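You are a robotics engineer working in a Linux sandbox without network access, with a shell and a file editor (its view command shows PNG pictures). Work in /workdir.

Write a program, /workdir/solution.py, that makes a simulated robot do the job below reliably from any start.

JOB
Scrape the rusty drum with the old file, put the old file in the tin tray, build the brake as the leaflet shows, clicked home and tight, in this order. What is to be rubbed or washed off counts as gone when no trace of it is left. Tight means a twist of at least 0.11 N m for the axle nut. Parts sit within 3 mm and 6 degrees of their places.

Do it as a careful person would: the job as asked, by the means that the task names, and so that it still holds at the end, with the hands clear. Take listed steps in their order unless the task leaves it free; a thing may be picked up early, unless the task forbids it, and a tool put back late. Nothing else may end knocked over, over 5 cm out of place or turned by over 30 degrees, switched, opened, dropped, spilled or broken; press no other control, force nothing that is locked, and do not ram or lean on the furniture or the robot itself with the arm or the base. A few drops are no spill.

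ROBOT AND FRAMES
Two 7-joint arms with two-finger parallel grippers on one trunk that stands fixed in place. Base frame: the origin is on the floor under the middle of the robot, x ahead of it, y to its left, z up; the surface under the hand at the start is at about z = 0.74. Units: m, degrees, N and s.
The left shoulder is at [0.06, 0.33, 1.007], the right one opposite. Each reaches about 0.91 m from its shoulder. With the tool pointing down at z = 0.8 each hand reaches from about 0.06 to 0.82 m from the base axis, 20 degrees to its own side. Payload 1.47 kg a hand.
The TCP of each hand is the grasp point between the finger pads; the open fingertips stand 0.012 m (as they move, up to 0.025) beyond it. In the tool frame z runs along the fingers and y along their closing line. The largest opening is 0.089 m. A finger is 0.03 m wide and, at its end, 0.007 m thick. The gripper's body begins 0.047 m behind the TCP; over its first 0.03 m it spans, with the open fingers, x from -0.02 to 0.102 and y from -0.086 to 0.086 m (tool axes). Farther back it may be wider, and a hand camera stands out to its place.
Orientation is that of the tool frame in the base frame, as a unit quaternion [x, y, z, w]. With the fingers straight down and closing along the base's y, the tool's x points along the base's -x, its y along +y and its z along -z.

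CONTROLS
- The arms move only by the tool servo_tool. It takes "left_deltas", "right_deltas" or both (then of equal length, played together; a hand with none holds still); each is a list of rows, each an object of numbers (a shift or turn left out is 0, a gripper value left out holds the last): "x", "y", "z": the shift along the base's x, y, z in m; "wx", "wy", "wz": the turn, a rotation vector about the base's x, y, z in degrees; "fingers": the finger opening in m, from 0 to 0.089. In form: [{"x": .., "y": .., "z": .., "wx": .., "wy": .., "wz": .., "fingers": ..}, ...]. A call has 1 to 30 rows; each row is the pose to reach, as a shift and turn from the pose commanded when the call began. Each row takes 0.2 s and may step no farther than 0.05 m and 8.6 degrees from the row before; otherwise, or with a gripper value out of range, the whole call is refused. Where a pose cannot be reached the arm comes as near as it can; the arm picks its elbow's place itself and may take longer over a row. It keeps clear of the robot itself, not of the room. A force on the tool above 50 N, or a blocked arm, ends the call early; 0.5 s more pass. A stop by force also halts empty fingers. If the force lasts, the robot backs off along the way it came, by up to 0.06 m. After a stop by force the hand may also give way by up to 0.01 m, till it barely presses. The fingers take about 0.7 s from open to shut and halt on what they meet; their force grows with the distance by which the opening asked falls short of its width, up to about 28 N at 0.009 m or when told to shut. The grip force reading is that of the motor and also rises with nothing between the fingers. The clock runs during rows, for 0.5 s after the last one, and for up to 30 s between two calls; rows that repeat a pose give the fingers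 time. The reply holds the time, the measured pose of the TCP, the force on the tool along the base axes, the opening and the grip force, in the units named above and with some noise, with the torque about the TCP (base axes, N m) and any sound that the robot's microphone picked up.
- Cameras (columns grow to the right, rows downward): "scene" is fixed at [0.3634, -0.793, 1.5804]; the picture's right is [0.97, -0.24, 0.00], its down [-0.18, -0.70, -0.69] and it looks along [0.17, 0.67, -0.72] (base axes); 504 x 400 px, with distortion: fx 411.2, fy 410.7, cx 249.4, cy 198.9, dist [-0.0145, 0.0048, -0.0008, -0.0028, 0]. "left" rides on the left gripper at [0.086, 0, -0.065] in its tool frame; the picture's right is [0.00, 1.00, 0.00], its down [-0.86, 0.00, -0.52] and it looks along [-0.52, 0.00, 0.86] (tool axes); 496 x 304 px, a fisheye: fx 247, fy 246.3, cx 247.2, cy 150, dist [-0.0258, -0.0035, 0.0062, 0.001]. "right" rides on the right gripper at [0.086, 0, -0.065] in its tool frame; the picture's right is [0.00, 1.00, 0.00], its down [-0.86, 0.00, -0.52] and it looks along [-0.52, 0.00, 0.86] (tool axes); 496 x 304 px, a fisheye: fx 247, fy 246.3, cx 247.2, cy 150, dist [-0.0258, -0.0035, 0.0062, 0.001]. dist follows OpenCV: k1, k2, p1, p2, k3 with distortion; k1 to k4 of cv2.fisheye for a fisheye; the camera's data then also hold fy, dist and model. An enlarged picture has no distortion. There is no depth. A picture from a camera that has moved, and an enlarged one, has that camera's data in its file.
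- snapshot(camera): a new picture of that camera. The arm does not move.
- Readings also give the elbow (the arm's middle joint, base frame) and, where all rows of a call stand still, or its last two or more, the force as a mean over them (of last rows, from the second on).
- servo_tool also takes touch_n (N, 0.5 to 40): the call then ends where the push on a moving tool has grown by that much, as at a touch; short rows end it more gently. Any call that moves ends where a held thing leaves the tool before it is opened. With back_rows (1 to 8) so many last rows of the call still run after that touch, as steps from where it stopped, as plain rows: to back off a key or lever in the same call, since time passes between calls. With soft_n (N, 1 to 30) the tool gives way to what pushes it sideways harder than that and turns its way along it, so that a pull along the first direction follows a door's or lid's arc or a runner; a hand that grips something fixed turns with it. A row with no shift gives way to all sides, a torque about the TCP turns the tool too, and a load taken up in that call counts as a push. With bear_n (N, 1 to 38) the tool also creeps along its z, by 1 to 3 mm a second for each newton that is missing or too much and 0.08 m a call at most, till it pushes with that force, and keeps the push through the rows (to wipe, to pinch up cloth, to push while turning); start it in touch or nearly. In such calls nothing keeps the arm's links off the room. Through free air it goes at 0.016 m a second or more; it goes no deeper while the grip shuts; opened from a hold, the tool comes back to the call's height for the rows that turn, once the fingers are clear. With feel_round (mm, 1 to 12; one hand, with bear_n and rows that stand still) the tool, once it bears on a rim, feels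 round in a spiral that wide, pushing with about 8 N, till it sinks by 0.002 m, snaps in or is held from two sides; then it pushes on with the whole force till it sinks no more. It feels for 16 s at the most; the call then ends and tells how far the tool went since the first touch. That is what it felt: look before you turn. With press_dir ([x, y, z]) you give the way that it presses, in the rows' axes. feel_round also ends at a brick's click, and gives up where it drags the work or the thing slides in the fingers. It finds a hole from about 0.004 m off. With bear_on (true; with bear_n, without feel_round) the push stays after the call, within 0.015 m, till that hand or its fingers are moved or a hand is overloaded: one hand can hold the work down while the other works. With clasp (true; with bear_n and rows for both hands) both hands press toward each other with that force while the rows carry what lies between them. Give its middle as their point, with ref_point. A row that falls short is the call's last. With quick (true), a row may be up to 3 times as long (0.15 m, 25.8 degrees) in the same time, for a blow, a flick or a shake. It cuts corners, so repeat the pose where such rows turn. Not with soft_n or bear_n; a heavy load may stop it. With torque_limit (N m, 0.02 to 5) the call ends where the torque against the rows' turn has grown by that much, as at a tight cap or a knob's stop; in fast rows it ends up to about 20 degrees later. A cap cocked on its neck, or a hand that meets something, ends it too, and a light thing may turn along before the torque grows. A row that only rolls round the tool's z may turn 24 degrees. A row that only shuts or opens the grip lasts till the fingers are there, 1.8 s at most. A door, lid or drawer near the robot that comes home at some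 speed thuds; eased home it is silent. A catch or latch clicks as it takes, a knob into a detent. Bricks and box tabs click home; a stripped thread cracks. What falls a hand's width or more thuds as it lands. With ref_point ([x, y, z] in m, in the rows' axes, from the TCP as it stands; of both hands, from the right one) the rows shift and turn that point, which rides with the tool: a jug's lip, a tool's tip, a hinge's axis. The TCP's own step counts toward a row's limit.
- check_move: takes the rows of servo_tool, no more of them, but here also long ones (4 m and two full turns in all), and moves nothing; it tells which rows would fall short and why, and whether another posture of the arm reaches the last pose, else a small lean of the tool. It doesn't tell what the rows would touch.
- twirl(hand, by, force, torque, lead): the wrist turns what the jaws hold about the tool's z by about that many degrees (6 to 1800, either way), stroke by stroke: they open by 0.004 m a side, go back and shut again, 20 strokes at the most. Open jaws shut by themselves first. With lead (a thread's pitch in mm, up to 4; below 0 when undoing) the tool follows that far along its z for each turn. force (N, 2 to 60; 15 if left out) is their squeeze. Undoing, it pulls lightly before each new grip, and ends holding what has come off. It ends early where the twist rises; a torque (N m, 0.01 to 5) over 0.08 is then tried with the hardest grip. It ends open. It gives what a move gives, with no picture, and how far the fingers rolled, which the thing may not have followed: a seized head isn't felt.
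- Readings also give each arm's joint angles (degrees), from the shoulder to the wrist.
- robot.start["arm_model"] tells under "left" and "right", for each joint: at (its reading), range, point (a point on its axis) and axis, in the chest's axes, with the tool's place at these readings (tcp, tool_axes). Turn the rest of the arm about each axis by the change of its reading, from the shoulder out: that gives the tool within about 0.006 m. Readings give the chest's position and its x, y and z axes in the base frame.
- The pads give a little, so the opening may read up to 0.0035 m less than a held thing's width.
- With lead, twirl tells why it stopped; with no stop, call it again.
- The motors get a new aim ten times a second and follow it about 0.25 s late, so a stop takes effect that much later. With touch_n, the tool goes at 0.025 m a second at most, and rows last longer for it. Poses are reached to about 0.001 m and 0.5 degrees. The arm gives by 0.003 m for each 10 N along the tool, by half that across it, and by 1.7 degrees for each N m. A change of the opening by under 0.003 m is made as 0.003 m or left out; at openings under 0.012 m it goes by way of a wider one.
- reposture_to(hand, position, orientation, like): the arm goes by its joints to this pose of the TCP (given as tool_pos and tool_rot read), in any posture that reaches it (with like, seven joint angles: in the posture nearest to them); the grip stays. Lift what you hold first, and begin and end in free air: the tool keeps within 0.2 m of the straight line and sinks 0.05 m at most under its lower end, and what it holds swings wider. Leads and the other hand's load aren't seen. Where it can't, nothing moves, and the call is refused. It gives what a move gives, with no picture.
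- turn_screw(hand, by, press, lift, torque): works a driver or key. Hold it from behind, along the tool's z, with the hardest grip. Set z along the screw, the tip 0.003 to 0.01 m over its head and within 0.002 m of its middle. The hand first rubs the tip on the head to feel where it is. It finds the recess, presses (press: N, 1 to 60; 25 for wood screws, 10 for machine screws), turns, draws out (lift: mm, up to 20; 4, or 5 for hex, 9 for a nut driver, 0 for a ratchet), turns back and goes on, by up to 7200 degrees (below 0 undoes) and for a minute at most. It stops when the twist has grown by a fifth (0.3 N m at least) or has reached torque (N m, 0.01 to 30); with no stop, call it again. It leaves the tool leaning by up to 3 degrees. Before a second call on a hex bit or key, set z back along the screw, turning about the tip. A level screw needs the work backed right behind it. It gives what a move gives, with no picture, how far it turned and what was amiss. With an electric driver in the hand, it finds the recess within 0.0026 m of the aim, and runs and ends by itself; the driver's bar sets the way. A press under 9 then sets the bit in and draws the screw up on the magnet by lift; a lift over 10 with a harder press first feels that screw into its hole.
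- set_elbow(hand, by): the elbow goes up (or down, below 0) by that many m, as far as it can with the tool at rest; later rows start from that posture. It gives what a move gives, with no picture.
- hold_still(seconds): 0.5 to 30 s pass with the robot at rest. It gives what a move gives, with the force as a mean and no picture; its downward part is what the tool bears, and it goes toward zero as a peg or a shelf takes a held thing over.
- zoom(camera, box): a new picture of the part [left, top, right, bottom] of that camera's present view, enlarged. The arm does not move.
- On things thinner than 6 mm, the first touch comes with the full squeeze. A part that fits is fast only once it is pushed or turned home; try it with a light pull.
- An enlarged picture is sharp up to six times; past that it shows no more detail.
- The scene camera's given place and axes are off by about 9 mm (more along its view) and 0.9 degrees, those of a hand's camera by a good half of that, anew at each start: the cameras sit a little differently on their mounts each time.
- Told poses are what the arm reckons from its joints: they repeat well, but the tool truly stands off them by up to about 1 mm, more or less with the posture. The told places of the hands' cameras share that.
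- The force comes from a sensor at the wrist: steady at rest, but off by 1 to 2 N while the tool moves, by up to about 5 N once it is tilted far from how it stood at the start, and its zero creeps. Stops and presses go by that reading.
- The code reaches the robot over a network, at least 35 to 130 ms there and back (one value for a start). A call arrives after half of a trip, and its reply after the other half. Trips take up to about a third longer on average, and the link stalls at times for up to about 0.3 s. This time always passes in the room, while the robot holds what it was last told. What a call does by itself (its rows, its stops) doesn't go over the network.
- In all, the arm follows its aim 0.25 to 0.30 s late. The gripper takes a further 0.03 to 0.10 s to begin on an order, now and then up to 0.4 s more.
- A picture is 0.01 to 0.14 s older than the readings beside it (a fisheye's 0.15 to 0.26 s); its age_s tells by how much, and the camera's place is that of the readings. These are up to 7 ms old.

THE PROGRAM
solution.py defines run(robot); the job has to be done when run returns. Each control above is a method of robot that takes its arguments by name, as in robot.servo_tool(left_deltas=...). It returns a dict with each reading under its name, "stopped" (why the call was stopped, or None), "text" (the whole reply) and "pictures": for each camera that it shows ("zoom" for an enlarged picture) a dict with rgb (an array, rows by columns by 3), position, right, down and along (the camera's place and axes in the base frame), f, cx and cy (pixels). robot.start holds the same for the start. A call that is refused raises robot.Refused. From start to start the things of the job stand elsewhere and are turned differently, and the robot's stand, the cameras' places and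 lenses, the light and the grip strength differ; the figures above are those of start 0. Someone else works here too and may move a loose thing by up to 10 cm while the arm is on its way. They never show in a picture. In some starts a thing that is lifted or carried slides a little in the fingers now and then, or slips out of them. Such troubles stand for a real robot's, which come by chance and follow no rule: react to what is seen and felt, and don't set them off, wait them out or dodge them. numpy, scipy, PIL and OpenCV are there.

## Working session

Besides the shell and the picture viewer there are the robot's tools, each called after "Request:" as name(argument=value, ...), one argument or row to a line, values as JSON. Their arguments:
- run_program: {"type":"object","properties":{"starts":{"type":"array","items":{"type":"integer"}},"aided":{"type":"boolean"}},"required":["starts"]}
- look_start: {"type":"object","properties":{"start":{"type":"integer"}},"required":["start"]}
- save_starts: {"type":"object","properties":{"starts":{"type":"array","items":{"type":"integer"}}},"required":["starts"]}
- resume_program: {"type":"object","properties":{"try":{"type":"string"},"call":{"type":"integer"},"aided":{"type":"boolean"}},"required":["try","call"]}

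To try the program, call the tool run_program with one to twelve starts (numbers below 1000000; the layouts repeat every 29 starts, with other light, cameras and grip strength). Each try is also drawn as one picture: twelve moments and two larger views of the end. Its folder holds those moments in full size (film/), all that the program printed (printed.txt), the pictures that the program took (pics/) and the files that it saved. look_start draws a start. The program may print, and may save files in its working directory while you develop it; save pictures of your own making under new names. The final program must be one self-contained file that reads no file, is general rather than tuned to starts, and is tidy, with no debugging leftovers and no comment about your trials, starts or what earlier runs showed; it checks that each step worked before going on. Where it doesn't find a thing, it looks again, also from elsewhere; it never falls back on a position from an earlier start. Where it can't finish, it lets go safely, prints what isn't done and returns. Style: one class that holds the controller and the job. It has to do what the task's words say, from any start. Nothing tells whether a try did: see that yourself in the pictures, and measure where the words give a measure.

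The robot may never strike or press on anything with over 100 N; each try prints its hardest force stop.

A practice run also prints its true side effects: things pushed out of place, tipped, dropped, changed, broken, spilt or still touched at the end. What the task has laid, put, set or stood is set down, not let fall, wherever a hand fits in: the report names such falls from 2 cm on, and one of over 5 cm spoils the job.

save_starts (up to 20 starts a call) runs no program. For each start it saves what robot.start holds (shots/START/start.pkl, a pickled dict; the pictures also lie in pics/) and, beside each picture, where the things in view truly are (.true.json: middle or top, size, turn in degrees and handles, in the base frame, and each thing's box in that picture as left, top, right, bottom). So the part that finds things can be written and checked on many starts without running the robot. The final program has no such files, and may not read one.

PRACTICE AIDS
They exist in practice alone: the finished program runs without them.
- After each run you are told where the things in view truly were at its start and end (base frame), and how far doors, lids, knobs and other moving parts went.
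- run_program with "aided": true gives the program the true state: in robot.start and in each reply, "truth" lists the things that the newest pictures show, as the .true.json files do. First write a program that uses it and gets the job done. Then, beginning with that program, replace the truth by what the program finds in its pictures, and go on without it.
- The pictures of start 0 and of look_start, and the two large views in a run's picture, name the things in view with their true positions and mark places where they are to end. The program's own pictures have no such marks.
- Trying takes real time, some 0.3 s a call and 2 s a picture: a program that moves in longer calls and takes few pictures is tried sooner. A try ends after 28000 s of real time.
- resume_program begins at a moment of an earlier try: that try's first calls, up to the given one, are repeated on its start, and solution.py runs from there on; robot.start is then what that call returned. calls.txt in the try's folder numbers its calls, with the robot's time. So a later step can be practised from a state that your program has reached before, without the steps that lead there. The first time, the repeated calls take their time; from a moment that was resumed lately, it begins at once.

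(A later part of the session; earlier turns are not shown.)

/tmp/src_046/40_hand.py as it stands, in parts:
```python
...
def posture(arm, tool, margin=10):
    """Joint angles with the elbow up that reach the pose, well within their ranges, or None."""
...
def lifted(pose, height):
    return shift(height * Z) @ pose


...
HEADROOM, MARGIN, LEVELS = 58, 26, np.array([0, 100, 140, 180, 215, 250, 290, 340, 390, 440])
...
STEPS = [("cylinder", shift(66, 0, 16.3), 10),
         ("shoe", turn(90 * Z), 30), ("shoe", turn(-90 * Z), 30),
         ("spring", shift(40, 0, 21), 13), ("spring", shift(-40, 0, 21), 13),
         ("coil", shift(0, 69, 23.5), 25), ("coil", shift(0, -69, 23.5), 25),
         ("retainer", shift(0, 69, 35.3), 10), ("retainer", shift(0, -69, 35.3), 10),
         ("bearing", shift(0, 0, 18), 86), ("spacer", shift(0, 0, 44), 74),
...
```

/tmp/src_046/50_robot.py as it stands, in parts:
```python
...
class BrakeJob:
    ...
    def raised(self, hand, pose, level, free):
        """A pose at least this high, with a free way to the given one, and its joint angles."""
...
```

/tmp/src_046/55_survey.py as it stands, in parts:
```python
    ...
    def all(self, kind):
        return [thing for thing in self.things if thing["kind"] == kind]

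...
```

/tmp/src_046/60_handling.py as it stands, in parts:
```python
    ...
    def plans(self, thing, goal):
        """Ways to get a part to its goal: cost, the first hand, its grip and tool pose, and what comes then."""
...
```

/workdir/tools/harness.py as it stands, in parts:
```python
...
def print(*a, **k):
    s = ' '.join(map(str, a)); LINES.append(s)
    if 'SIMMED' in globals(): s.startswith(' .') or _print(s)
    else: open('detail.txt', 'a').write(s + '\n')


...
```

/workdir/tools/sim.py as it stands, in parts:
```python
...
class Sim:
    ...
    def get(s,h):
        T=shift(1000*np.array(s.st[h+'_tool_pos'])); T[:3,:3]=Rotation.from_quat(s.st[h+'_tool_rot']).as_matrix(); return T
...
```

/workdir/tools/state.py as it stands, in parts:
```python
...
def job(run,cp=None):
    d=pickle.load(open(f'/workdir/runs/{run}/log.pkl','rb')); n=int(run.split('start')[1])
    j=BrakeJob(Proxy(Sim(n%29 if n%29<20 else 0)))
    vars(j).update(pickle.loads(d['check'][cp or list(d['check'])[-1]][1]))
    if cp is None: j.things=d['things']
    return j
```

```bash
cd /workdir && cat src/55_survey.py; cat tools/state.py; cat m45.py; cat src/00_head.py
```

```text
    # ------------------------------------------------------------ finding things

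    def all(self, kind):
        return [thing for thing in self.things if thing["kind"] == kind]

    def forget(self, thing):
        self.things = [other for other in self.things if other is not thing]

    def missing(self):
        return [kind for kind, (count, _) in STOCK.items() for _ in range(count - len(self.all(kind)))]

    def on_bench(self, x, y, height=0):
        """Pose at this place on the table, in the axes of the plate."""
        return self.plate @ shift(x, y, height - 60)

    def find_plate(self):
        """Finds the backing plate, and by it how the cameras truly sit and how the two arms agree."""
        shape, starts = self.shapes["plate"], [pinhole(self.lens[hand], self.tool(hand)) for hand in self.arm]
        places = grid(spaced(-200, 200, 4), spaced(-250, 250, 4), (-20, 0, 20))
        self.plate = search(shape, [shift(600, 0, self.table + 60)], places, starts, 6, 1)[0]
        self.things = [dict(kind="plate", pose=self.plate, fixed=True)]
        sheet = locate(self.shapes["leaflet"], self.on_bench(270, -30), starts, (100, 190), 18)[0]
        self.things.append(dict(kind="leaflet", pose=sheet))
        seen = {}
        for hand in self.arm:
            for count in (4, 6):
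                views = self.views(self.plate[:3, 3] + 20 * Z, 115, count, hand=hand)
                self.mount[hand], seen[hand], borne = hand_eye(shape, self.plate, views, MOUNT)
                if borne > 0.7:
                    break
            else:
                raise Trouble("the backing plate was not found")
        self.bias["right"] = (seen["left"] - seen["right"])[:3, 3]
        self.aim["right"] = self.tool("right")
        self.plate = frame(Z, seen["left"][:3, 0] + seen["right"][:3, 0], seen["left"][:3, 3])
        self.table = sheet[2, 3] = self.plate[2, 3] - 60
        self.things[0]["pose"] = self.plate
        self.things.append(dict(kind="block", pose=self.on_bench(-196, -59), fixed=True))

    def spot(self, kind, pose, views, spans, swing):
        """The pose and support of a big thing near this pose; the drum's turn is told by its studs."""
        if not views:
            return pose, 0
        pose, borne = locate(self.shapes[kind], pose, views, spans, swing)
        if kind != "drum":
            return pose, borne
        turned = [pose @ turn(yaw * Z) for yaw in np.arange(-45, 45, 1.5)]
        pose = search(self.shapes["studs"], turned, np.zeros((1, 3)), views, 1.5, 1)[0]
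        pose, shares = fit(self.shapes[kind], pose, views, STANDING)
        return pose, shares.mean()

    def find_big(self, views):
        """Finds the board, the leaflet, the drum and the tray, near their last places if they have any."""
        spot = self.on_bench(50, -320)
        for kind, poses, spans, swing in (("board", [self.on_bench(-20, 385)], (12, 12), 2),
                                          ("leaflet", [self.on_bench(270, -30)], (100, 190), 18),
                                          ("drum", [spot @ OPEN_UP, spot], (190, 210), 0),
                                          ("tray", [self.on_bench(-160, -320) @ turn(90 * Z)], (130, 170), 45)):
            known = self.all(kind)
            if any(thing.get("fixed") for thing in known):
                continue
            for places, span, spin in ([thing["pose"] for thing in known], (16, 16), min(swing, 3)), (poses, spans, swing):
                pose, borne = max((self.spot(kind, pose, self.facing(views, dict(kind=kind, pose=pose), 0.3)[:6], span, spin)
                                   for pose in places), key=lambda found: found[1], default=(None, 0))
                if borne > 0.52 or kind == "board" and places:
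                    self.things = [thing for thing in self.things if thing["kind"] != kind]
                    self.things.append(dict(kind=kind, pose=pose, fixed=kind == "board"))
                    break
        self.board = self.all("board")[0]["pose"]

    def facing(self, views, thing, share):
        """Those views that show at least this share of a thing, nearest first."""
        skin = self.shapes[thing["kind"]]["skin"]
        points = apply(thing["pose"], skin[::len(skin) // 60 + 1])
        return sorted((view for view in views if in_sight(view, points).mean() > share),
                      key=lambda view: norm(view["pose"][:3, 3] - points.mean(0)))

    def examine(self, thing, span=8, least=0.62):
        """Looks closely at a thing that is thought to lie at about its pose; tells whether it is there."""
        centre, radius = self.ball(thing)
        views = self.screened(self.views(centre, max(42, radius + 14)), thing)
        if len(views) < 2:
            return False
        pose, borne = recognise(thing["kind"], self.shapes[thing["kind"]], centre, views, span, thing["pose"])
        skin = apply(pose, self.shapes[thing["kind"]]["skin"])
        if borne < least or skin[:, 2].min() < self.ground(skin).min() - 2.5 \
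                or len(self.facing(views, dict(thing, pose=pose), 0.25)) < 2:
            return False
        upset = thing["kind"] == "retainer" and pose[2, 2] < 0.7 and angle(pose[:3, 2], thing["pose"][:3, 2]) > 120
        thing["pose"] = pose @ turn(180 * upset * X)
        return True

    def find_again(self, thing, *limits):
        """Makes sure of where a thing lies, and forgets it if it is not about there."""
        if not self.examine(thing, *limits):
            self.forget(thing)
            raise Surprise("the " + thing["kind"] + " is not where it was")

    def examine_big(self, kind, radius, swing):
        """Makes sure of where the drum or the tray stands."""
        (thing,) = self.all(kind)
        views = self.screened(self.views(self.ball(thing)[0], radius, 2, 30, "right"), thing)
        pose, borne = self.spot(kind, thing["pose"], views, (30, 30), swing)
        if borne < 0.45:
            raise Surprise("the " + kind + " is not where it was")
        thing["pose"] = pose
        return thing

    def adopt(self, thing, *limits):
        """Adds a thing to the known ones if it is truly there, and is none of them."""
        if self.examine(thing, *limits) and all(norm(self.ball(thing)[0] - self.ball(other)[0]) > 5 for other in self.things):
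            self.things.append(thing)
        return self.things[-1] is thing

    def find_parts(self, views, skipped, rim, least):
        """Guesses from colours where the missing things lie, and makes sure of each from close by.

        Within the rim's radius they are sought on the plate, outside it on the bench.
        """
        axes = [np.arange(low, high, CELL) for low, high in BENCH.T]
        spots, size = apply(self.plate, grid(*axes, [0])), tuple(map(len, axes))
        on_plate, points = norm((spots - self.plate[:3, 3])[:, :2]) < rim, self.obstacles(*self.all("board"), *self.all("block"))
        deck, fields = self.plate[2, 3] + 48 * any(drum.get("fixed") for drum in self.all("drum")), {}
        spots[:, 2] = np.where(on_plate, deck, self.ground(spots)) + 5
        for where, level in ((~on_plate, 0), (on_plate, deck + 2)):
            for look, values in colour_map(spots[where], views, points[points[:, 2] > level]).items():
                fields.setdefault(look, np.zeros(size, np.float32)).ravel()[where] = values

        def cells(thing):
            return (apply(inv(self.plate) @ thing["pose"], self.shapes[thing["kind"]]["skin"])[:, :2] - BENCH[0])[:, ::-1] / CELL

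        free = np.ones(size, np.float32)
        for thing in skipped:
            cv2.fillConvexPoly(free, cv2.convexHull(cells(thing).astype(np.int32)), 0)
        for kind in self.missing():
            shape, untried = self.shapes[kind], free.copy()
            for _ in range(4):
                score, cell, pose = best_footprint(kind, shape, fields[STOCK[kind][1]] * untried)
                if score < 0.25:
                    break
                thing = dict(kind=kind, pose=placed(pose, spots[cell]) @ shift(-shape["middle"]))
                thing["pose"] = lifted(thing["pose"], spots[cell, 2] - 5 - self.span(thing)[0])
                untried *= 1 - stamp(cells(thing), size, 2)
                if self.adopt(thing, max(8, shape["radius"] / 5), least):
                    free *= 1 - stamp(cells(thing), size, 2)
                    break

    def look_under(self, bearing, least):
        """Looks from low all round the plate for things that have rolled under its rim."""
        sides = [unit(Z + compass(bearing + more)) for more in (30, 90, 150, 210, 270, 330)]
        views = [view for side in sides for view in self.views(self.on_bench(0, 0)[:3, 3], 250, 1, 15, side=side)]
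        self.find_parts(views, self.all("leaflet"), 75, least)

    def survey(self):
        """Looks over the bench, forgets what is no longer in its place and finds what is missing."""
        for aside, least in ((0, 0), 0.62), ((-40, -90), 0.62), ((40, 90), 0.55):
            views = [view for tile in TILES for view in self.views(self.on_bench(*np.add(tile, aside))[:3, 3], 250, 2, 30)]
            self.find_big(views)
            for thing in [thing for thing in self.things if thing["kind"] in STOCK and not thing.get("fixed")
                          and not any(thing is load for load in self.load.values())]:
                near = self.facing(self.screened(views, thing), thing, 0.7)[:3]
                pose, shares = fit(self.shapes[thing["kind"]], thing["pose"], near, (0.5, 0.5, 0.5, 1, 1, 1))
                if near and shares.mean() < 0.55:
                    self.forget(thing)
            unlikely = self.all("tray") + [drum for drum in self.all("drum") if not drum.get("fixed")]
            self.find_parts(views, self.all("leaflet") + unlikely * (not any(aside)), 97, least)
            for kind, pose in self.perches:
                if kind in self.missing():
                    self.adopt(dict(kind=kind, pose=pose), 13, least)
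            if self.missing():
                self.look_under(aside[0] / 2, least)
            if not self.missing() and self.all("drum") and self.all("tray"):
                return
        raise Trouble("not found: " + ", ".join(self.missing() + [kind for kind in ("drum", "tray") if not self.all(kind)]))

"exec: job(run_start, checkpoint) gives a BrakeJob in the kinematic stand-in, in the state of that checkpoint"
import sys,re
src=open('/workdir/tools/sim.py').read()
exec(src[:src.index('import os; os.chdir')].replace('N=int(sys.argv[1]) if len(sys.argv)>1 else 0','N=0'))
def job(run,cp=None):
    d=pickle.load(open(f'/workdir/runs/{run}/log.pkl','rb')); n=int(run.split('start')[1])
    j=BrakeJob(Proxy(Sim(n%29 if n%29<20 else 0)))
    vars(j).update(pickle.loads(d['check'][cp or list(d['check'])[-1]][1]))
    if cp is None: j.things=d['things']
    return j
exec(open('/workdir/tools/state.py').read())
import time
np.set_printoptions(precision=1,suppress=True)
def tryit(j,t,goal):
    t0=time.time(); msg=''
    try:
        for i in range(6):
            ps=list(j.plans(t,goal))
            if ps:
                c,hand,grip,tool,then=min(ps,key=lambda p:p[0]); msg+=' plan %.1f %s lean %.0f'%(c,hand,angle(tool[:3,2],-Z))
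                j.take(hand,t,grip,tool); j.lift(hand); j.park(hand); break
            old=[(o,o['pose']) for o in j.things]; j.make_room(t); msg+=' drag '+[o['kind'] for o,p in old if o['pose'] is not p][0]
    except Trouble as e: msg+=' TROUBLE '+str(e)
    print('\nRES',t['kind'],apply(inv(j.plate),P0),msg,'%.0fs'%(time.time()-t0),flush=True)
K=int(sys.argv[1]); j=job('044_start1'); t=j.all('cylinder')[0]; P0=j.ball(t)[0]; K or tryit(j,t,j.plate@STEPS[0][1])
j=job('044_start1')
G={k:p for k,p,*_ in STEPS}
for kind,R in ((('coil',np.eye(4)),('coil',turn(90*Y)),('retainer',np.eye(4)),('nut',np.eye(4)),('bearing',np.eye(4)),('cap',np.eye(4)),('spacer',turn(90*Y)),('spring',turn(90*Z)@turn(90*Y))))[K::2]:
    for az,x in ((90,5),):
        j=job('044_start1')
        t=dict(kind=kind); sk=apply(R,j.shapes[kind]['skin'])
        t['pose']=j.on_bench(0,0)@turn((az-90)*Z)@shift(x,76-sk[:,1].min(),-sk[:,2].min())@R
        j.things=[o for o in j.things if o['kind']!=kind]+[t]
        P0=j.ball(t)[0]; tryit(j,t,j.plate@G[kind])
"""Scrape the rusty drum, put the file in the tin tray and build the drum brake.

Lengths are in mm and angles in degrees; a pose is a 4 x 4 matrix.
"""

from contextlib import suppress
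from functools import cache, partial
from itertools import islice

import cv2
import numpy as np
from scipy.ndimage import median_filter
from scipy.optimize import least_squares
from scipy.spatial import KDTree
from scipy.spatial.transform import Rotation
```

```bash
cd /workdir && grep -v '^ \.\|posture off' runs/046_start35/detail.txt | cut -c1-220 | tail -90
```

```text
   #1684 REFUSED reposture_to: it found no way there; nothing moved
   #1686 REFUSED reposture_to: it found no way there; nothing moved
   #1687 REFUSED reposture_to: it found no way there; nothing moved
   #1688 REFUSED reposture_to: it found no way there; nothing moved
   #1689 REFUSED reposture_to: it found no way there; nothing moved
   #1690 REFUSED reposture_to: it found no way there; nothing moved
   #1693 REFUSED reposture_to: it found no way there; nothing moved
   #1696 REFUSED reposture_to: it found no way there; nothing moved
   #1698 REFUSED reposture_to: it found no way there; nothing moved
   #1700 REFUSED reposture_to: it found no way there; nothing moved
   #1702 REFUSED reposture_to: it found no way there; nothing moved
   #1703 REFUSED reposture_to: it found no way there; nothing moved
   #1704 REFUSED reposture_to: it found no way there; nothing moved
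   #1705 REFUSED reposture_to: it found no way there; nothing moved
   #1707 REFUSED reposture_to: it found no way there; nothing moved
Looking again: there is no free way for the right hand
#1750 t2885 surveyed
   #1753 REFUSED reposture_to: it found no way there; nothing moved
   #1755 REFUSED reposture_to: it found no way there; nothing moved
   #1757 REFUSED reposture_to: it found no way there; nothing moved
   #1759 REFUSED reposture_to: it found no way there; nothing moved
   #1761 REFUSED reposture_to: it found no way there; nothing moved
   #1762 REFUSED reposture_to: it found no way there; nothing moved
   #1763 REFUSED reposture_to: it found no way there; nothing moved
   #1764 REFUSED reposture_to: it found no way there; nothing moved
   #1765 REFUSED reposture_to: it found no way there; nothing moved
   #1768 REFUSED reposture_to: it found no way there; nothing moved
   #1770 REFUSED reposture_to: it found no way there; nothing moved
   #1773 REFUSED reposture_to: it found no way there; nothing moved
   #1775 REFUSED reposture_to: it found no way there; nothing moved
   #1776 REFUSED reposture_to: it found no way there; nothing moved
   #1777 REFUSED reposture_to: it found no way there; nothing moved
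   #1778 REFUSED reposture_to: it found no way there; nothing moved
   #1780 REFUSED reposture_to: it found no way there; nothing moved
Looking again: there is no free way for the right hand
#1823 t2970 surveyed
   #1826 REFUSED reposture_to: it found no way there; nothing moved
   #1828 REFUSED reposture_to: it found no way there; nothing moved
   #1830 REFUSED reposture_to: it found no way there; nothing moved
   #1832 REFUSED reposture_to: it found no way there; nothing moved
   #1834 REFUSED reposture_to: it found no way there; nothing moved
   #1835 REFUSED reposture_to: it found no way there; nothing moved
   #1836 REFUSED reposture_to: it found no way there; nothing moved
   #1837 REFUSED reposture_to: it found no way there; nothing moved
   #1840 REFUSED reposture_to: it found no way there; nothing moved
   #1842 REFUSED reposture_to: it found no way there; nothing moved
   #1845 REFUSED reposture_to: it found no way there; nothing moved
   #1847 REFUSED reposture_to: it found no way there; nothing moved
   #1848 REFUSED reposture_to: it found no way there; nothing moved
   #1849 REFUSED reposture_to: it found no way there; nothing moved
   #1850 REFUSED reposture_to: it found no way there; nothing moved
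Looking again: there is no free way for the right hand
#1893 t3053 surveyed
   #1896 REFUSED reposture_to: it found no way there; nothing moved
   #1898 REFUSED reposture_to: it found no way there; nothing moved
   #1900 REFUSED reposture_to: it found no way there; nothing moved
   #1902 REFUSED reposture_to: it found no way there; nothing moved
   #1904 REFUSED reposture_to: it found no way there; nothing moved
   #1905 REFUSED reposture_to: it found no way there; nothing moved
   #1906 REFUSED reposture_to: it found no way there; nothing moved
   #1907 REFUSED reposture_to: it found no way there; nothing moved
   #1908 REFUSED reposture_to: it found no way there; nothing moved
   #1911 REFUSED reposture_to: it found no way there; nothing moved
   #1913 REFUSED reposture_to: it found no way there; nothing moved
   #1916 REFUSED reposture_to: it found no way there; nothing moved
   #1918 REFUSED reposture_to: it found no way there; nothing moved
   #1919 REFUSED reposture_to: it found no way there; nothing moved
   #1920 REFUSED reposture_to: it found no way there; nothing moved
   #1921 REFUSED reposture_to: it found no way there; nothing moved
   #1923 REFUSED reposture_to: it found no way there; nothing moved
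Looking again: there is no free way for the right hand
#1966 t3134 surveyed
   #1969 REFUSED reposture_to: it found no way there; nothing moved
   #1971 REFUSED reposture_to: it found no way there; nothing moved
   #1973 REFUSED reposture_to: it found no way there; nothing moved
   #1975 REFUSED reposture_to: it found no way there; nothing moved
   #1977 REFUSED reposture_to: it found no way there; nothing moved
   #1978 REFUSED reposture_to: it found no way there; nothing moved
   #1979 REFUSED reposture_to: it found no way there; nothing moved
   #1980 REFUSED reposture_to: it found no way there; nothing moved
   #1983 REFUSED reposture_to: it found no way there; nothing moved
   #1985 REFUSED reposture_to: it found no way there; nothing moved
   #1988 REFUSED reposture_to: it found no way there; nothing moved
   #1990 REFUSED reposture_to: it found no way there; nothing moved
   #1991 REFUSED reposture_to: it found no way there; nothing moved
   #1992 REFUSED reposture_to: it found no way there; nothing moved
   #1993 REFUSED reposture_to: it found no way there; nothing moved
Looking again: there is no free way for the right hand
Stopped, because it went wrong too often
Not done: fitting the retainer, fitting the bearing, fitting the spacer, fitting the drum, fitting the bearing, fitting the nut, fitting the cap
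```

```bash
cd /workdir && grep -v '^ \.\|posture off' runs/046_start35/detail.txt | cut -c1-200 | grep -n 'REFUSED' | head -8; grep -v '^ \.\|posture off\|REFUSED' runs/046_start35/detail.txt | cut -c1-200 | tail -40 | head -30; cat src/40_hand.py | sed -n 1,175p
```

```text
297:   #1529 REFUSED reposture_to: it found no way there; nothing moved
313:   #1599 REFUSED reposture_to: it found no way there; nothing moved
314:   #1600 REFUSED reposture_to: it found no way there; nothing moved
315:   #1603 REFUSED reposture_to: it found no way there; nothing moved
316:   #1605 REFUSED reposture_to: it found no way there; nothing moved
317:   #1607 REFUSED reposture_to: it found no way there; nothing moved
318:   #1609 REFUSED reposture_to: it found no way there; nothing moved
319:   #1610 REFUSED reposture_to: it found no way there; nothing moved
   [206] held retainer [-0.1 -0.  -0.2] [-0.   0.2 -0. ] q 0.92
#1473 t2518   touch right off [ 0.2  0.6 -1. ] [ 0.2 -0.3  0.1] F [ 0.5 -0.3  1.9] w 14.8
#1474 t2520   press 6 {'upright': np.False_} right off [ 0.3  0.6 -1.1] [ 0.1 -0.4  0.1] F [-0.3 -0.3  6.3] w 14.8
#1475 t2522   press 14  right off [ 0.2  0.5 -1.2] [ 0.5 -0.8  0.1] F [-2.1 -3.2 14.9] w 14.8
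#1478 t2526   unloaded right off [ 0.4  0.6 -1.1] [ 0.1 -0.4  0.1] F [0.4 0.3 4.9] w 14.8
   [207] glance retainer [ 0.4  0.5 -0.5] [-0.2 -0.   0. ] q 0.95
   [208] glance retainer [0. 0. 0.] [0. 0. 0.] q None
#1493 t2555 picked retainer lean 20 right [513.1  93.3 850.9] F [ 0.9 -0.4  1.4] w 14.8
   [209] held retainer [-0.   0.3  0.1] [ 0.1 -0.1 -0. ] q 0.95
#1513 t2582 set down right [ 339.8 -480.4 1067.3] F [0.7 0.  1. ] w 25.2
   [212] glance retainer [-0.2  0.1  0. ] [-0.  -0.  -0.2] q 0.95
#1525 t2609 picked retainer lean 11 right [337.7  88.3 769.9] F [ 0.7 -0.2  1.4] w 14.8
   [213] held retainer [ 0.5  0.2 -0.1] [-0.   0.6 -0.1] q 0.93
#1547 t2638 set down right [ 339.3 -480.3 1067.2] F [0.7 0.1 0.8] w 24.8
   [216] glance retainer [-0.1  0.1  0.1] [-0.  0. -0.] q 0.96
#1558 t2664 picked retainer lean 0 right [332.1 101.  766.5] F [1.  0.1 0.7] w 15.5
   [217] held retainer [-0.4 -0.2  0.3] [-0.1 -0.6 -0. ] q 0.92
#1569 t2678   touch right off [0.4 0.5 1. ] [-0.2 -0.1  0.1] F [1.  0.2 1.6] w 15.5
#1570 t2680   press 6 {'upright': np.False_} right off [0.2 0.2 0.9] [ 0.  -0.3 -0. ] F [0.8 0.3 5.2] w 15.5
#1571 t2682   press 14  right off [0.4 0.4 0.7] [ 0.3 -0.7 -0. ] F [-0.5 -0.9 14.9] w 15.5
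#1574 t2686   unloaded right off [0.3 0.1 0.9] [ 0.  -0.3  0.1] F [1.  0.4 4. ] w 15.5
   [218] glance retainer [ 0.3 -0.2  0.8] [-0.3  0.2 -0. ] q 0.96
#1589 t2705   press 8  left off [-0.4 -0.2 -1. ] [0. 0. 0.] F [-1.7  1.6  9.9] w 0.0
   #1590 servo: heard: snap
#1590 t2707   press 20  left off [-0.6 -0.  -1.9] [0. 0. 0.] F [-4.5  3.4 21.3] w 0.0
   poked retainer True
== CHECKPOINT 12retainer call 1594 t2711
Looking again: there is no free way for the right hand
#1675 t2799 surveyed
Looking again: there is no free way for the right hand


# ---------------------------------------------------------------- hand and arm

MOUNT = frame((-0.5171, 0, 0.856), Y, (86.2, 0, -65.1))
WIDE = 89


def fingertip(opening):
    """How far the fingertips stand beyond the TCP."""
    return np.sqrt(55 ** 2 - (opening / 2 - 9) ** 2) - 30


@cache
def hand_boxes(opening):
    """The hand as boxes (low and high corner, tool axes); all but the fingers have a margin."""
    half, tip = opening / 2, fingertip(opening)
    side = [(-15, half, tip - 12, 15, half + 7, tip),
            (-15, half, tip - 44, 15, half + 12.5, tip - 12),
            (-16, half, tip - 56, 16, half + 25, tip - 37),
            (-17, half, -95, 17, 52 + 0.8 * half, tip - 52)]
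    middle = [(-22, -52, -80, 22, 52, -46.5), (-39, -54, -170, 39, 54, -68), (-62, -35, -150, 0, 35, -78),
              (68, -24, -102, 114, 24, -58), (0, -18, -150, 114, 18, -85), (-55, -55, -300, 55, 55, -150)]
    mirrored = [(x0, -y1, z0, x1, -y0, z1) for x0, y0, z0, x1, y1, z1 in side]
    return np.array(side + mirrored + middle, float).reshape(-1, 2, 3)


def corners_of(boxes):
    return boxes[:, grid((0, 1), (0, 1), (0, 1)).astype(int), np.arange(3)].reshape(-1, 3)


def box_distance(boxes, points, limit=30):
    """Least distance from points to boxes, along a box axis (below 0 inside), at most limit."""
    points = np.ascontiguousarray(points.T, np.float32)
    near = (points > boxes[:, 0].min(0)[:, None] - limit) & (points < boxes[:, 1].max(0)[:, None] + limit)
    points = points[:, near[0] & near[1] & near[2]]
    middle, half = boxes.mean(1).T.astype(np.float32), (boxes[:, 1] - boxes[:, 0]).T.astype(np.float32) / 2
    out = np.abs(points[:, None] - middle[..., None]) - half[..., None]
    return float(out.max(0).min(initial=limit))


@cache
def hand_frame(opening):
    """Points on the edges of the hand's boxes."""
    return np.vstack([line(a, b, 3 + abs(a[2]) / 20)["edges"][0][:, :3] for box in hand_boxes(opening)
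                      for a in corners_of(box[None]) for b in corners_of(box[None])
                      if (a != b).sum() == 1 and (b >= a).all()])


def hands_apart(one, one_opening, other, other_opening):
    """Free distance between two hands."""
    return min(box_distance(hand_boxes(one_opening), apply(inv(one) @ other, hand_frame(other_opening)), 12),
               box_distance(hand_boxes(other_opening), apply(inv(other) @ one, hand_frame(one_opening)), 12))


def drawn_back(tool, distance):
    return tool @ shift(-distance * Z)


def easiest_pair(ones, others, back, gap):
    """Of two lists of (cost, grip) on studs, the cheapest grips with which either hand can come and go."""
    pairs = sorted(((a + b, one, other) for a, one in ones for b, other in others), key=lambda pair: pair[0])
    return next(((cost, one, other) for cost, one, other in pairs
                 if all(hands_apart(drawn_back(one, a), 24, drawn_back(other, b), 24) > gap
                        for a, b in ((0, 0), (0, back), (back, 0)))), (np.inf, None, None))


def make_arm(model, chest):
    axes, points = unit(model["axis"]) @ chest[:3, :3].T, apply(chest, 1000 * np.array(model["point"]))
    twists = np.zeros((7, 4, 4))
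    twists[:, :3, :3] = np.cross(axes[:, None], -np.eye(3))
    twists[:, :3, 3] = np.cross(points, axes)
    tool = chest @ frame(model["tool_axes"][2], model["tool_axes"][0], 1000 * np.array(model["tcp"]))
    return dict(at=np.array(model["at"]), range=np.array(model["range"]), axes=axes, points=points,
                twists=twists, squares=twists @ twists, tool=tool, shoulder=points[1])


def forward(arm, joints):
    """The tool's pose and each joint's axis and place at these joint angles."""
    t = np.radians(joints - arm["at"])[:, None, None]
    links = np.eye(4) + np.sin(t) * arm["twists"] + (1 - np.cos(t)) * arm["squares"]
    for i in range(1, 7):
        links[i] = links[i - 1] @ links[i]
    axes = np.einsum("ijk,ik->ij", links[:, :3, :3], arm["axes"])
    points = np.einsum("ijk,ik->ij", links[:, :3, :3], arm["points"]) + links[:, :3, 3]
    return links[6] @ arm["tool"], axes, points


def wrist_turn(arm, tools):
    """How far the camera's side is turned from pointing away from the shoulder."""
    x, z = tools[..., :3, 0], tools[..., :3, 2]
    level = x + x[..., 2:] / np.maximum(1 - z[..., 2:], 1e-6) * (z - Z)
    return wrap(heading(level) - heading(tools[..., :3, 3] - 247 * z - arm["shoulder"]))


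def strain(arm, tools):
    """A quick measure of how awkward poses are for the arm; infinite out of its reach."""
    z = tools[..., :3, 2]
    wrist = tools[..., :3, 3] - 247 * z - arm["shoulder"]
    stretch = norm(wrist - 76 * unit(wrist - z * (wrist * z).sum(-1, keepdims=True)))
    lean = angle(z, -Z)
    cost = (lean / 40) ** 2 + (np.maximum(stretch - 605, 0) / 30) ** 2 + (np.maximum(280 - stretch, 0) / 60) ** 2
    cost += (wrist_turn(arm, tools) / 170) ** 4
    return np.where((stretch < 644) & (stretch > 170) & (lean < 100), cost, np.inf)


def posture(arm, tool, margin=10):
    """Joint angles with the elbow up that reach the pose, well within their ranges, or None."""
    if not np.isfinite(strain(arm, tool)):
        return None
    facing = heading(tool[:3, 3] - 247 * tool[:3, 2] - arm["shoulder"])
    joints = np.array([np.sign(arm["axes"][0, 2]) * facing, 15, 0, 85, 0, 70,
                       np.sign(arm["axes"][6, 2]) * wrist_turn(arm, tool)])
    for i in range(28):
        now, axes, points = forward(arm, joints)
        miss = np.r_[(tool[:3, 3] - now[:3, 3]) / 300, cv2.Rodrigues(tool[:3, :3] @ now[:3, :3].T)[0][:, 0]]
        if i > 12 and norm(miss) < 1e-3:
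            joints[6] = wrap(joints[6])
            inside = (joints > arm["range"][:, 0] + margin) & (joints < arm["range"][:, 1] - margin)
            return joints if inside.all() else None
        slopes = np.vstack([np.cross(axes, now[:3, 3] - points).T / 300, axes.T])
        back = slopes.T @ np.linalg.inv(slopes @ slopes.T + 5e-4 * np.eye(6))
        relax = -0.5 * np.radians(joints) * [0, 0, 1, 0, 1, 0, 0] * (i < 10)
        step = np.degrees(back @ (miss - slopes @ relax) + relax)
        joints = joints + step * min(1, 25 / (np.abs(step).max() + 1e-9))
    return None


def halts(arm, begin, end):
    """Joint angles at which to halt between two postures, the last being the end.

    The robot only goes evenly by its joints as long as that keeps the tool near the straight line.
    """
    way = np.array([forward(arm, joints)[0][:3, 3] for joints in np.linspace(begin, end, 9)])
    chord = np.linspace(way[0], way[-1], 9)
    if norm(way - chord).max() < 130 and way[:, 2].min() > chord[:, 2].min() - 30:
        return [end]
    return halts(arm, begin, (begin + end) / 2) + halts(arm, (begin + end) / 2, end)


def between(a, b, step=45, swing=8):
    """Poses on the straight way from a to b, the last being b."""
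    way, spin = b[:3, 3] - a[:3, 3], twist(a, b)
    count = max(1, int(np.ceil(max(norm(way) / step, norm(spin) / swing))))
    return [placed(turn(spin * k) @ a, a[:3, 3] + way * k) for k in np.arange(1, count + 1) / count]


def lifted(pose, height):
    return shift(height * Z) @ pose


# ---------------------------------------------------------------- grasps

LONG, ROUND = ("shoe", "spring", "file"), ("bearing", "spacer", "coil", "retainer", "cap")


def symmetries(kind):
    """The turns that make no difference to a part; a retainer looks the same upside down, but does not snap so."""
    step = dict(nut=60, cylinder=180, spring=180, shoe=360, file=360).get(kind, 15)
    flips = (0,) if kind in (*SNAPS, "nut") else (0, 180)
    return np.array([turn(flip * X, 15 * Z * (kind == "shoe")) @ turn(spin * Z)
                     for flip in flips for spin in range(0, 360, step)])


def pinches(kind):
    """Where a part can be pinched: frame (y along the closing line), width, pad contact (x, z) and its worth."""
    down = downward(0)

    def upright(low, high):
        return grid([0], spaced(low, high, 0.7))

    if kind == "shoe":
        rim = [(turn(a * Z) @ shift(85.4, 0, 23.5) @ downward(side), 7.3,
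                grid(1.49 * np.sign(side) * (spaced(-61, 61, 1.3) - a), spaced(-6, 6, 1)))
               for a in (-56, -52, -45, -30, -15, 0, 15, 30, 45, 52, 56) for side in (90, -90)]
```

```bash
cd /workdir && cat tools/harness.py | head -120; cat a7.py; sed -n 1585,1600p runs/046_start35/calls.txt | cut -c1-400
```

```text
# ================= DEV HARNESS (not part of the final program) =================
import pickle, traceback, time
np.set_printoptions(precision=1, suppress=True, linewidth=190)
ARM0 = {'left': {'at': [86.88, -32.02, -47.3, 107.95, -23.08, 94.51, -137.68], 'range': [[-175.0, 175.0], [-116.0, 118.0], [-175.0, 175.0], [-3.0, 181.0], [-175.0, 175.0], [-95.0, 178.0], [-175.0, 175.0]], 'point': [[0.06, 0.33, 0.0], [0.06, 0.33, 0.0], [0.0516, 0.4851, 0.2484], [0.0917, 0.4571, 0.2673], [0.3602, 0.2534, 0.3661], [0.3602, 0.2534, 0.3661], [0.4166, 0.2022, 0.2692]], 'axis': [[0.0, 0.0, -1.0], [0.9985, 0.0543, 0.0], [0.0288, -0.5294, -0.8479], [0.6432, 0.6591, -0.3897], [-0.7368, 0.6713, -0.0808], [0.6734, 0.7392, 0.0011], [-0.0024, 0.0007, 1.0]], 'tcp': [0.417, 0.2021, 0.1194], 'tool_axes': [[-1.0, 0.0003, -0.0024], [0.0003, 1.0, -0.0007], [0.0024, -0.0007, -1.0]]}, 'right': {'at': [56.77, -24.31, -19.02, 109.67, -7.73, 93.42, -141.1], 'range': [[-175.0, 175.0], [-116.0, 118.0], [-175.0, 175.0], [-3.0, 181.0], [-175.0, 175.0], [-95.0, 178.0], [-175.0, 175.0]], 'point': [[0.06, -0.33, 0.0], [0.06, -0.33, 0.0], [-0.0061, -0.4309, 0.267], [0.033, -0.4024, 0.2874], [0.3021, -0.1989, 0.3846], [0.3021, -0.1989, 0.3846], [0.3613, -0.1512, 0.2876]], 'axis': [[0.0, 0.0, 1.0], [-0.8364, 0.548, 0.0], [-0.2257, -0.3444, 0.9113], [-0.6281, 0.7665, 0.1342], [0.7772, 0.6264, 0.0598], [-0.6275, 0.7786, -0.0001], [0.0001, 0.0, -1.0]], 'tcp': [0.3614, -0.1512, 0.1378], 'tool_axes':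 [[-1.0, 0.0005, -0.0001], [0.0005, 1.0, 0.0], [0.0001, 0.0, -1.0]]}}
LOG = []; TRUTH = {}; LINES = []; _print = print
def print(*a, **k):
    s = ' '.join(map(str, a)); LINES.append(s)
    if 'SIMMED' in globals(): s.startswith(' .') or _print(s)
    else: open('detail.txt', 'a').write(s + '\n')


class Proxy:
    def __init__(s, robot):
        s.r = robot; s.Refused = robot.Refused; s.start = dict(robot.start); s.n = 0; s.truth = robot.start.get('truth')
        s.start.setdefault('arm_model', ARM0)
        if 'left' not in s.start.get('pictures', {}):
            lens = dict(f=247.0, fy=246.3, cx=247.2, cy=150.0, rgb=np.zeros((304, 496, 3), np.uint8), dist=[-0.0258, -0.0035, 0.0062, 0.001], model='fisheye')
            s.start['pictures'] = dict(left=lens, right=lens)
        if 'left_tool_pos' not in s.start:
            s.start.update({k: v for k, v in robot.hold_still(seconds=0.5).items() if k != 'pictures'})

    def __getattr__(s, name):
        def call(**kw):
            s.n += 1
            try: r = getattr(s.r, name)(**kw)
            except s.Refused as e:
                print('   #%d REFUSED %s: %s' % (s.n, name, e), flush=True); raise
            s.truth = r.get('truth') or s.truth
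            for t in r.get('truth') or []: TRUTH[t['name'], tuple(t.get('centre', t.get('top')))] = t
            if name not in ('zoom', 'snapshot', 'check_move'):
                t = [l[:150].split('; the commanded')[0] for l in r['text'].split('\n') if l and not l.startswith(('left_', 'right_', 'chest', 'time', 'left joints', 'right joints', 'truth'))]
                t = [l for l in t if 'changed by as much as was asked' not in l and not l.startswith('stops so far') and 'mean' not in l[:40]]
                if t: print('   #%d %s:' % (s.n, name[:5]), ' | '.join(t) if name != 'twirl' else ' | '.join(l for l in r['text'].split('\n') if l and not l.startswith(('left_', 'right_', 'chest', 'time'))), flush=True)
                hs = [h for h in ('left', 'right') if h + '_deltas' in kw or kw.get('hand') == h]
                if hs: print(' .#%d t%.0f %s' % (s.n, r['time'], name[:5]), *[x for h in hs for x in (h[0], 1000 * np.array(r[h + '_tool_pos']), 'F', np.array(r[h + '_contact_force']), 'M', (100 * np.array(r[h + '_wrist_torque'])).round().astype(int), 'w%.1f g%.0f' % (1000 * r[h + '_grip_width'], r[h + '_gripper_force']), 'n%d' % len(kw.get(h + '_deltas', [])))], {k: v for k, v in kw.items() if k.endswith('_n') or k == 'feel_round'} or '')
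            return r
        return call


def keep(j, view, tag, **more):
    LOG.append(dict(view={k: view[k] for k in ('pose', 'f', 'c', 'hand', 'tool', 'fingers')}, jpg=cv2.imencode('.jpg', view['rgb'], [cv2.IMWRITE_JPEG_QUALITY, 96])[1], tag=tag, n=j.robot.n, tools={h: j.tool(h) for h in j.arm}, widths={h: j.width(h) for h in j.arm}, **more)); return view


def say(j, h, tag, goal=None):
    t = j.tool(h)
    print('#%d t%.0f %s %s' % (j.robot.n, j.state['time'], tag, h), *([t[:3, 3]] if goal is None else ('off', (t - goal)[:3, 3], twist(goal, t))), 'F', j.force(h), 'w %.1f' % j.width(h), flush=True)


def tap(name, after):
    old = getattr(BrakeJob, name)
    def new(j, *a, **k):
        first = len(LOG); r = old(j, *a, **k); after(j, r, first, *a, **k); return r
    setattr(BrakeJob, name, new)


def mark(first, kind, pose, tag):
    for e in LOG[first:]: e['over'] = [(kind, pose)]; e['tag'] = tag + ' ' + kind


def _glance(j, r, first, hand, th, *a, **k):
    mark(first, th['kind'], r[0], 'held' if th is j.load[hand] else 'glance'); R = j.tool(hand)[:3, :3] if th is j.load[hand] else np.eye(3)
    print('   [%d] %s' % (first, LOG[-1]['tag']), (apply(r[0], j.shapes[th['kind']]['middle']) - j.ball(th)[0]) @ R, twist(th['pose'], r[0]) @ R, 'q', r[1] and round(r[1], 2), flush=True)


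def _examine(j, r, first, th, *a, **k):
    mark(first, th['kind'], th['pose'], 'exam')
    if not r or VERBOSE: print('   [%d] examine' % first, th['kind'], r, j.ball(th)[0], 'tilt %.0f' % angle(th['pose'][:3, 2], Z), flush=True)


VERBOSE = False; DEEP = False; CHECK = {}; WATCH = []
tap('picture', lambda j, r, first, *a, **k: keep(j, r, 'view')); tap('glance', _glance); tap('examine', _examine)
tap('survey', lambda j, r, first: print('#%d t%.0f surveyed' % (j.robot.n, j.state['time']), flush=True))
tap('tug', lambda j, r, first, th: print('   tugged', th['kind'], r))
tap('take', lambda j, r, first, h, th, i, tool, *a: say(j, h, 'picked %s lean %.0f' % (th['kind'], angle(tool[:3, 2], -Z))))
tap('drag', lambda j, r, first, th, sh: print('   dragged', r, th['kind'], j.ball(th)[0]))
tap('set_down', lambda j, r, first, h, *a, **k: say(j, h, 'set down'))
tap('examine_big', lambda j, r, first, kind, *a: (mark(first, kind, r['pose'], 'big'), print('   [%d]' % first, kind, apply(inv(j.plate), r['pose'][:3, 3]), 'yaw %.1f' % heading(r['pose'][:3, 0]))))
tap('grab', lambda j, r, first, h, *a: say(j, h, 'grabbed', j.aim[h]))
tap('scrape_sector', lambda j, r, first, d, az, n: print('#%d t%.0f scraped' % (j.robot.n, j.state['time']), az, apply(j.load['right']['held'], FILE_END), j.width('right')))
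tap('hand_over', lambda j, r, first, h, *a: say(j, OTHER[h], 'taken over'))
tap('press', lambda j, r, first, h, f, *a, **k: WATCH and say(j, h, '  press %g %s' % (f, k or ''), WATCH[0] @ inv(j.load[h]['held']) if j.load[h] else placed(j.tool(h), WATCH[0][:3, 3])))
tap('follow', lambda j, r, first, paths, *a, **k: DEEP and WATCH and [say(j, h, '     follow', WATCH[0] @ inv(j.load[h]['held'])) for h in paths if j.load[h]])
tap('unload', lambda j, r, first, h, f: WATCH and j.load[h] and say(j, h, '  unloaded', WATCH[0] @ inv(j.load[h]['held']) if j.load[h] else None))
tap('move', lambda j, r, first, h, *a, **k: WATCH and 'touch_n' in k and j.load[h] and say(j, h, '  touch', WATCH[0] @ inv(j.load[h]['held'])))
tap('carry', lambda j, r, first, d, goal, *a, **k: print('   carried', (d['pose'] - j.plate)[:3, 3], 'lag', *[(j.tool(h) - j.aim[h])[:3, 3] for h in j.arm], 'F', *[j.force(h) for h in j.arm], 'w %.1f %.1f' % tuple(j.width(h) for h in j.arm)))
tap('swing', lambda j, r, first, h, pose, q: np.abs(j.joints(h) - q).max() > 8 and print('   posture off', j.joints(h) - q))
_attempt = BrakeJob.attempt
def attempt_(j, step, *a):
    checkpoint(j, '%d%s' % (len(CHECK), step.args[0] if isinstance(step, partial) else step.__name__)); return _attempt(j, step, *a)
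BrakeJob.attempt = attempt_
_seat = BrakeJob.seat
def seat_(j, h, goal, *a):
    WATCH[:] = [goal]
    try: return _seat(j, h, goal, *a)
    finally: WATCH.clear()
BrakeJob.seat = seat_
_poke = BrakeJob.poke
def poke_(j, th, goal):
    WATCH[:] = [shift(np.r_[goal[:2, 3], apply(goal, j.shapes[th['kind']]['skin'])[:, 2].max() + 1.4] + fingertip(0) * Z)]
    try: r = _poke(j, th, goal); print('   poked', th['kind'], r); return r
    finally: WATCH.clear()
BrakeJob.poke = poke_
FIELDS = ('things', 'plate', 'board', 'table', 'mount', 'bias', 'load', 'rusty')


def checkpoint(j, name):
    CHECK[name] = (j.robot.n, pickle.dumps({k: getattr(j, k) for k in FIELDS})); print('== CHECKPOINT', name, 'call', j.robot.n, 't%.0f' % j.state['time'], flush=True)


def run(robot):
    j = BrakeJob(Proxy(robot))
    if 'RESUME' in globals():
        j.robot.n = RESUME[1]; vars(j).update(pickle.loads(bytes.fromhex(RESUME[2]))); j.aim = {h: j.tool(h) for h in j.arm}
    try: main(j)
    except Exception: print(''.join(l for l in traceback.format_exc().splitlines(True) if '~~' not in l and '^^' not in l)[-900:])
    finally:
        if 'SIMMED' not in globals():
            _print('\n'.join(l[:110] for l in LINES if l.startswith(('Looking', 'MODE', 'There', 'Not', 'Done', 'Stopped')))[-500:]); _print([l for l in LINES if 'CHECKP' in l][-1:], LINES[-1].strip()[-90:])
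def main(j):
    j.do_job()
1585 2700.4 s servo_tool
1586 2701.4 s servo_tool
1587 2702.8 s servo_tool
1588 2704.9 s servo_tool
1589 2707.1 s servo_tool
1590 2708.2 s servo_tool
1591 2709.4 s servo_tool
1592 2710.5 s servo_tool
1593 2711.3 s servo_tool
1594 2716.5 s servo_tool
1595 2718.4 s reposture_to
1596 2719.4 s servo_tool
1597 2722.3 s reposture_to
1598 2724.4 s servo_tool
1599 2726.0 s reposture_to
1600 2727.3 s servo_tool
```

```bash
cd /workdir && awk '/CHECKPOINT 12retainer/{f=1} f' runs/046_start35/detail.txt | head -40 | cut -c1-200; cat > m47.py <<'EOF'
exec(open('/workdir/tools/state.py').read())
np.set_printoptions(precision=1,suppress=True,linewidth=200)
j=job('046_start35','12retainer')
goal=j.plate@[p for k,p,*_ in STEPS if k=='retainer'][1]
print(j.plate[:3,3],goal[:3,3])
for t in j.all('retainer'):
    print(t['pose'][:3,3],t['pose'][:3,2],t.get('fixed'))
    if t.get('fixed'): continue
    for c,hand,grip,tool,then in j.plans(t,goal):
        print(c,hand,tool[:3,3],'z',tool[:3,2]*100,'x',tool[:3,0]*100,list(then), posture(j.arm[hand],tool))
        for lv in j.table+LEVELS:
            print('   ',lv,j.raised(hand,lifted(tool,18),lv,lambda p:True)[1])
EOF
python3 m47.py; grep -n "LEVELS\|MARGIN\|HEADROOM" src/*.py | head -5
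```

```text
== CHECKPOINT 12retainer call 1594 t2711
 .#1595 t2716 servo l [510.9 109.6 920.4] F [-1.   1.1 -1.2] M [-17 -16   1] w0.0 g19 n2 
 .#1596 t2718 repos l [ 339.7  480.  1067. ] F [-0.9  1.1 -1.1] M [-17 -15   1] w0.0 g19 n0 
 .#1597 t2719 servo r [ 340.2 -480.4 1066.7] F [1.2 0.1 1. ] M [-1 15  0] w24.8 g0 n1 
 .#1598 t2722 repos r [ 632.5 -177.4  997.7] F [ 1.1 -0.2  0.5] M [ 6 14 -1] w24.8 g0 n0 
   #1599 REFUSED reposture_to: it found no way there; nothing moved
   #1600 REFUSED reposture_to: it found no way there; nothing moved
 .#1601 t2724 servo r [ 633.1 -176.8 1028.9] F [0.9 0.3 0.9] M [-1 13 -2] w24.8 g0 n2 
 .#1602 t2726 repos r [ 427.4  169.1 1016.8] F [ 1.4 -0.2  0.6] M [ 5 19 -1] w24.8 g0 n0 
   #1603 REFUSED reposture_to: it found no way there; nothing moved
 .#1604 t2727 servo r [ 427.7  168.2 1080.1] F [0.9 0.  1.3] M [ 3 17 -2] w24.8 g0 n3 
   #1605 REFUSED reposture_to: it found no way there; nothing moved
 .#1606 t2729 servo r [ 427.7  167.8 1129. ] F [0.8 0.1 0.7] M [ 0 12 -1] w24.8 g0 n3 
   #1607 REFUSED reposture_to: it found no way there; nothing moved
 .#1608 t2730 servo r [ 427.9  168.  1178.8] F [0.7 0.1 0.8] M [ 0 12  0] w24.8 g0 n3 
   #1609 REFUSED reposture_to: it found no way there; nothing moved
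   #1610 REFUSED reposture_to: it found no way there; nothing moved
   #1611 REFUSED reposture_to: it found no way there; nothing moved
   #1612 REFUSED reposture_to: it found no way there; nothing moved
 .#1613 t2733 repos r [ 538.5 -250.1 1151.7] F [ 1.  -0.1  0.7] M [ 5 13 -1] w24.8 g0 n0 
 .#1614 t2735 repos r [ 339.6 -480.2 1066.7] F [ 1.1 -0.2  1.1] M [ 3 14  2] w24.8 g0 n0 
 .#1615 t2737 repos r [ 633.3 -175.6  997.3] F [1.1 0.1 0.5] M [ 0 16 -3] w24.8 g0 n0 
   #1616 REFUSED reposture_to: it found no way there; nothing moved
   #1617 REFUSED reposture_to: it found no way there; nothing moved
 .#1618 t2739 servo r [ 632.5 -177.3 1029.2] F [1.3 0.1 1.2] M [ 3 18 -3] w24.8 g0 n2 
 .#1619 t2741 repos r [ 426.4  169.7 1016.6] F [1.  0.  0.9] M [ 4 16  0] w24.8 g0 n0 
   #1620 REFUSED reposture_to: it found no way there; nothing moved
 .#1621 t2742 servo r [ 427.3  168.9 1079.2] F [1.  0.1 0.9] M [ 0 15 -2] w24.8 g0 n3 
   #1622 REFUSED reposture_to: it found no way there; nothing moved
 .#1623 t2743 servo r [ 427.2  169.  1130.2] F [ 1.1 -0.2  1.2] M [ 5 19  1] w24.8 g0 n3 
   #1624 REFUSED reposture_to: it found no way there; nothing moved
 .#1625 t2745 servo r [ 427.8  168.5 1179.5] F [0.6 0.1 0.8] M [ 1 11 -2] w24.8 g0 n3 
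   #1626 REFUSED reposture_to: it found no way there; nothing moved
   #1627 REFUSED reposture_to: it found no way there; nothing moved
   #1628 REFUSED reposture_to: it found no way there; nothing moved
   #1629 REFUSED reposture_to: it found no way there; nothing moved
 .#1630 t2746 servo r [ 427.6  168.7 1179.4] F [1.  0.1 0.8] M [ 3 16 -3] w24.8 g0 n2 
   #1631 REFUSED reposture_to: it found no way there; nothing moved
Looking again: there is no free way for the right hand
 .#1633 t2749 servo l [ 339.8  480.  1067. ] F [-1.   1.3 -1.3] M [-19 -18   1] w12.9 g0 n1 
[512.7  40.  800. ] [512.8 -29.  835.3]
[512.7 109.  835.3] [0. 0. 1.] True
[311.7 422.1 747.6] [0.9 0.4 0. ] None
35.79929832583625 right [298.8 418.2 771.1] z [ 73.7  26.3 -62.2] x [56.4 26.7 78.2] ['release', 'rest'] [ 97.7  74.2 -34.5  55.6 -25.7  38.1  87.7]
    740.0349301477409 [ 98.1  71.8 -34.3  57.  -26.   38.6  86.8]
    840.0349301477409 [ 98.4  65.8 -33.2  59.4 -27.2  40.8  83.9]
    880.0349301477409 [ 98.1  61.7 -31.9  59.8 -28.   43.3  81.5]
    920.0349301477409 [ 97.4  58.3 -30.4  58.7 -28.7  46.4  78.9]
    955.0349301477409 [ 96.6  55.9 -29.   56.7 -28.9  49.6  76.3]
    990.0349301477409 [ 95.6  54.4 -27.6  53.4 -28.9  53.3  73.5]
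    1030.0349301477409 [ 94.   53.9 -26.1  47.4 -28.2  58.2  69.7]
    1080.0349301477409 [ 96.1  45.3 -25.3  54.1 -30.9  59.8  68.9]
    1130.0349301477409 [ 93.1  48.7 -23.8  40.  -28.2  68.2  62.6]
    1180.0349301477409 [ 94.2  43.2 -23.1  41.1 -29.5  71.9  60.3]
36.04287901754656 right [298.8 418.2 771.1] z [ 73.7  26.3 -62.2] x [56.4 26.7 78.2] ['release', 'rest'] [ 97.7  74.2 -34.5  55.6 -25.7  38.1  87.7]
    740.0349301477409 [ 98.1  71.8 -34.3  57.  -26.   38.6  86.8]
    840.0349301477409 [ 98.4  65.8 -33.2  59.4 -27.2  40.8  83.9]
    880.0349301477409 [ 98.1  61.7 -31.9  59.8 -28.   43.3  81.5]
    920.0349301477409 [ 97.4  58.3 -30.4  58.7 -28.7  46.4  78.9]
    955.0349301477409 [ 96.6  55.9 -29.   56.7 -28.9  49.6  76.3]
    990.0349301477409 [ 95.6  54.4 -27.6  53.4 -28.9  53.3  73.5]
    1030.0349301477409 [ 94.   53.9 -26.1  47.4 -28.2  58.2  69.7]
    1080.0349301477409 [ 96.1  45.3 -25.3  54.1 -30.9  59.8  68.9]
    1130.0349301477409 [ 93.1  48.7 -23.8  40.  -28.2  68.2  62.6]
    1180.0349301477409 [ 94.2  43.2 -23.1  41.1 -29.5  71.9  60.3]
40.82860700992587 right [298.8 418.2 771.1] z [ 73.7  26.3 -62.2] x [56.4 26.7 78.2] ['release', 'rest'] [ 97.7  74.2 -34.5  55.6 -25.7  38.1  87.7]
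    740.0349301477409 [ 98.1  71.8 -34.3  57.  -26.   38.6  86.8]
    840.0349301477409 [ 98.4  65.8 -33.2  59.4 -27.2  40.8  83.9]
    880.0349301477409 [ 98.1  61.7 -31.9  59.8 -28.   43.3  81.5]
    920.0349301477409 [ 97.4  58.3 -30.4  58.7 -28.7  46.4  78.9]
    955.0349301477409 [ 96.6  55.9 -29.   56.7 -28.9  49.6  76.3]
    990.0349301477409 [ 95.6  54.4 -27.6  53.4 -28.9  53.3  73.5]
    1030.0349301477409 [ 94.   53.9 -26.1  47.4 -28.2  58.2  69.7]
    1080.0349301477409 [ 96.1  45.3 -25.3  54.1 -30.9  59.8  68.9]
    1130.0349301477409 [ 93.1  48.7 -23.8  40.  -28.2  68.2  62.6]
    1180.0349301477409 [ 94.2  43.2 -23.1  41.1 -29.5  71.9  60.3]
src/40_hand.py:274:HEADROOM, MARGIN, LEVELS = 58, 26, np.array([0, 100, 140, 180, 215, 250, 290, 340, 390, 440])
src/50_robot.py:204:            return self.room(pose, boxes, points, MARGIN + 1) > MARGIN and self.above(pose, boxes) > HEADROOM - 5
src/50_robot.py:208:        for tight, level in grid(np.unique([tight, min(tight, 0.7)])[::-1], self.table + LEVELS):
src/50_robot.py:273:                if self.above(tools[i], boxes) > HEADROOM and self.room(tools[i], boxes, points, MARGIN + 4) > MARGIN + 3 \
```

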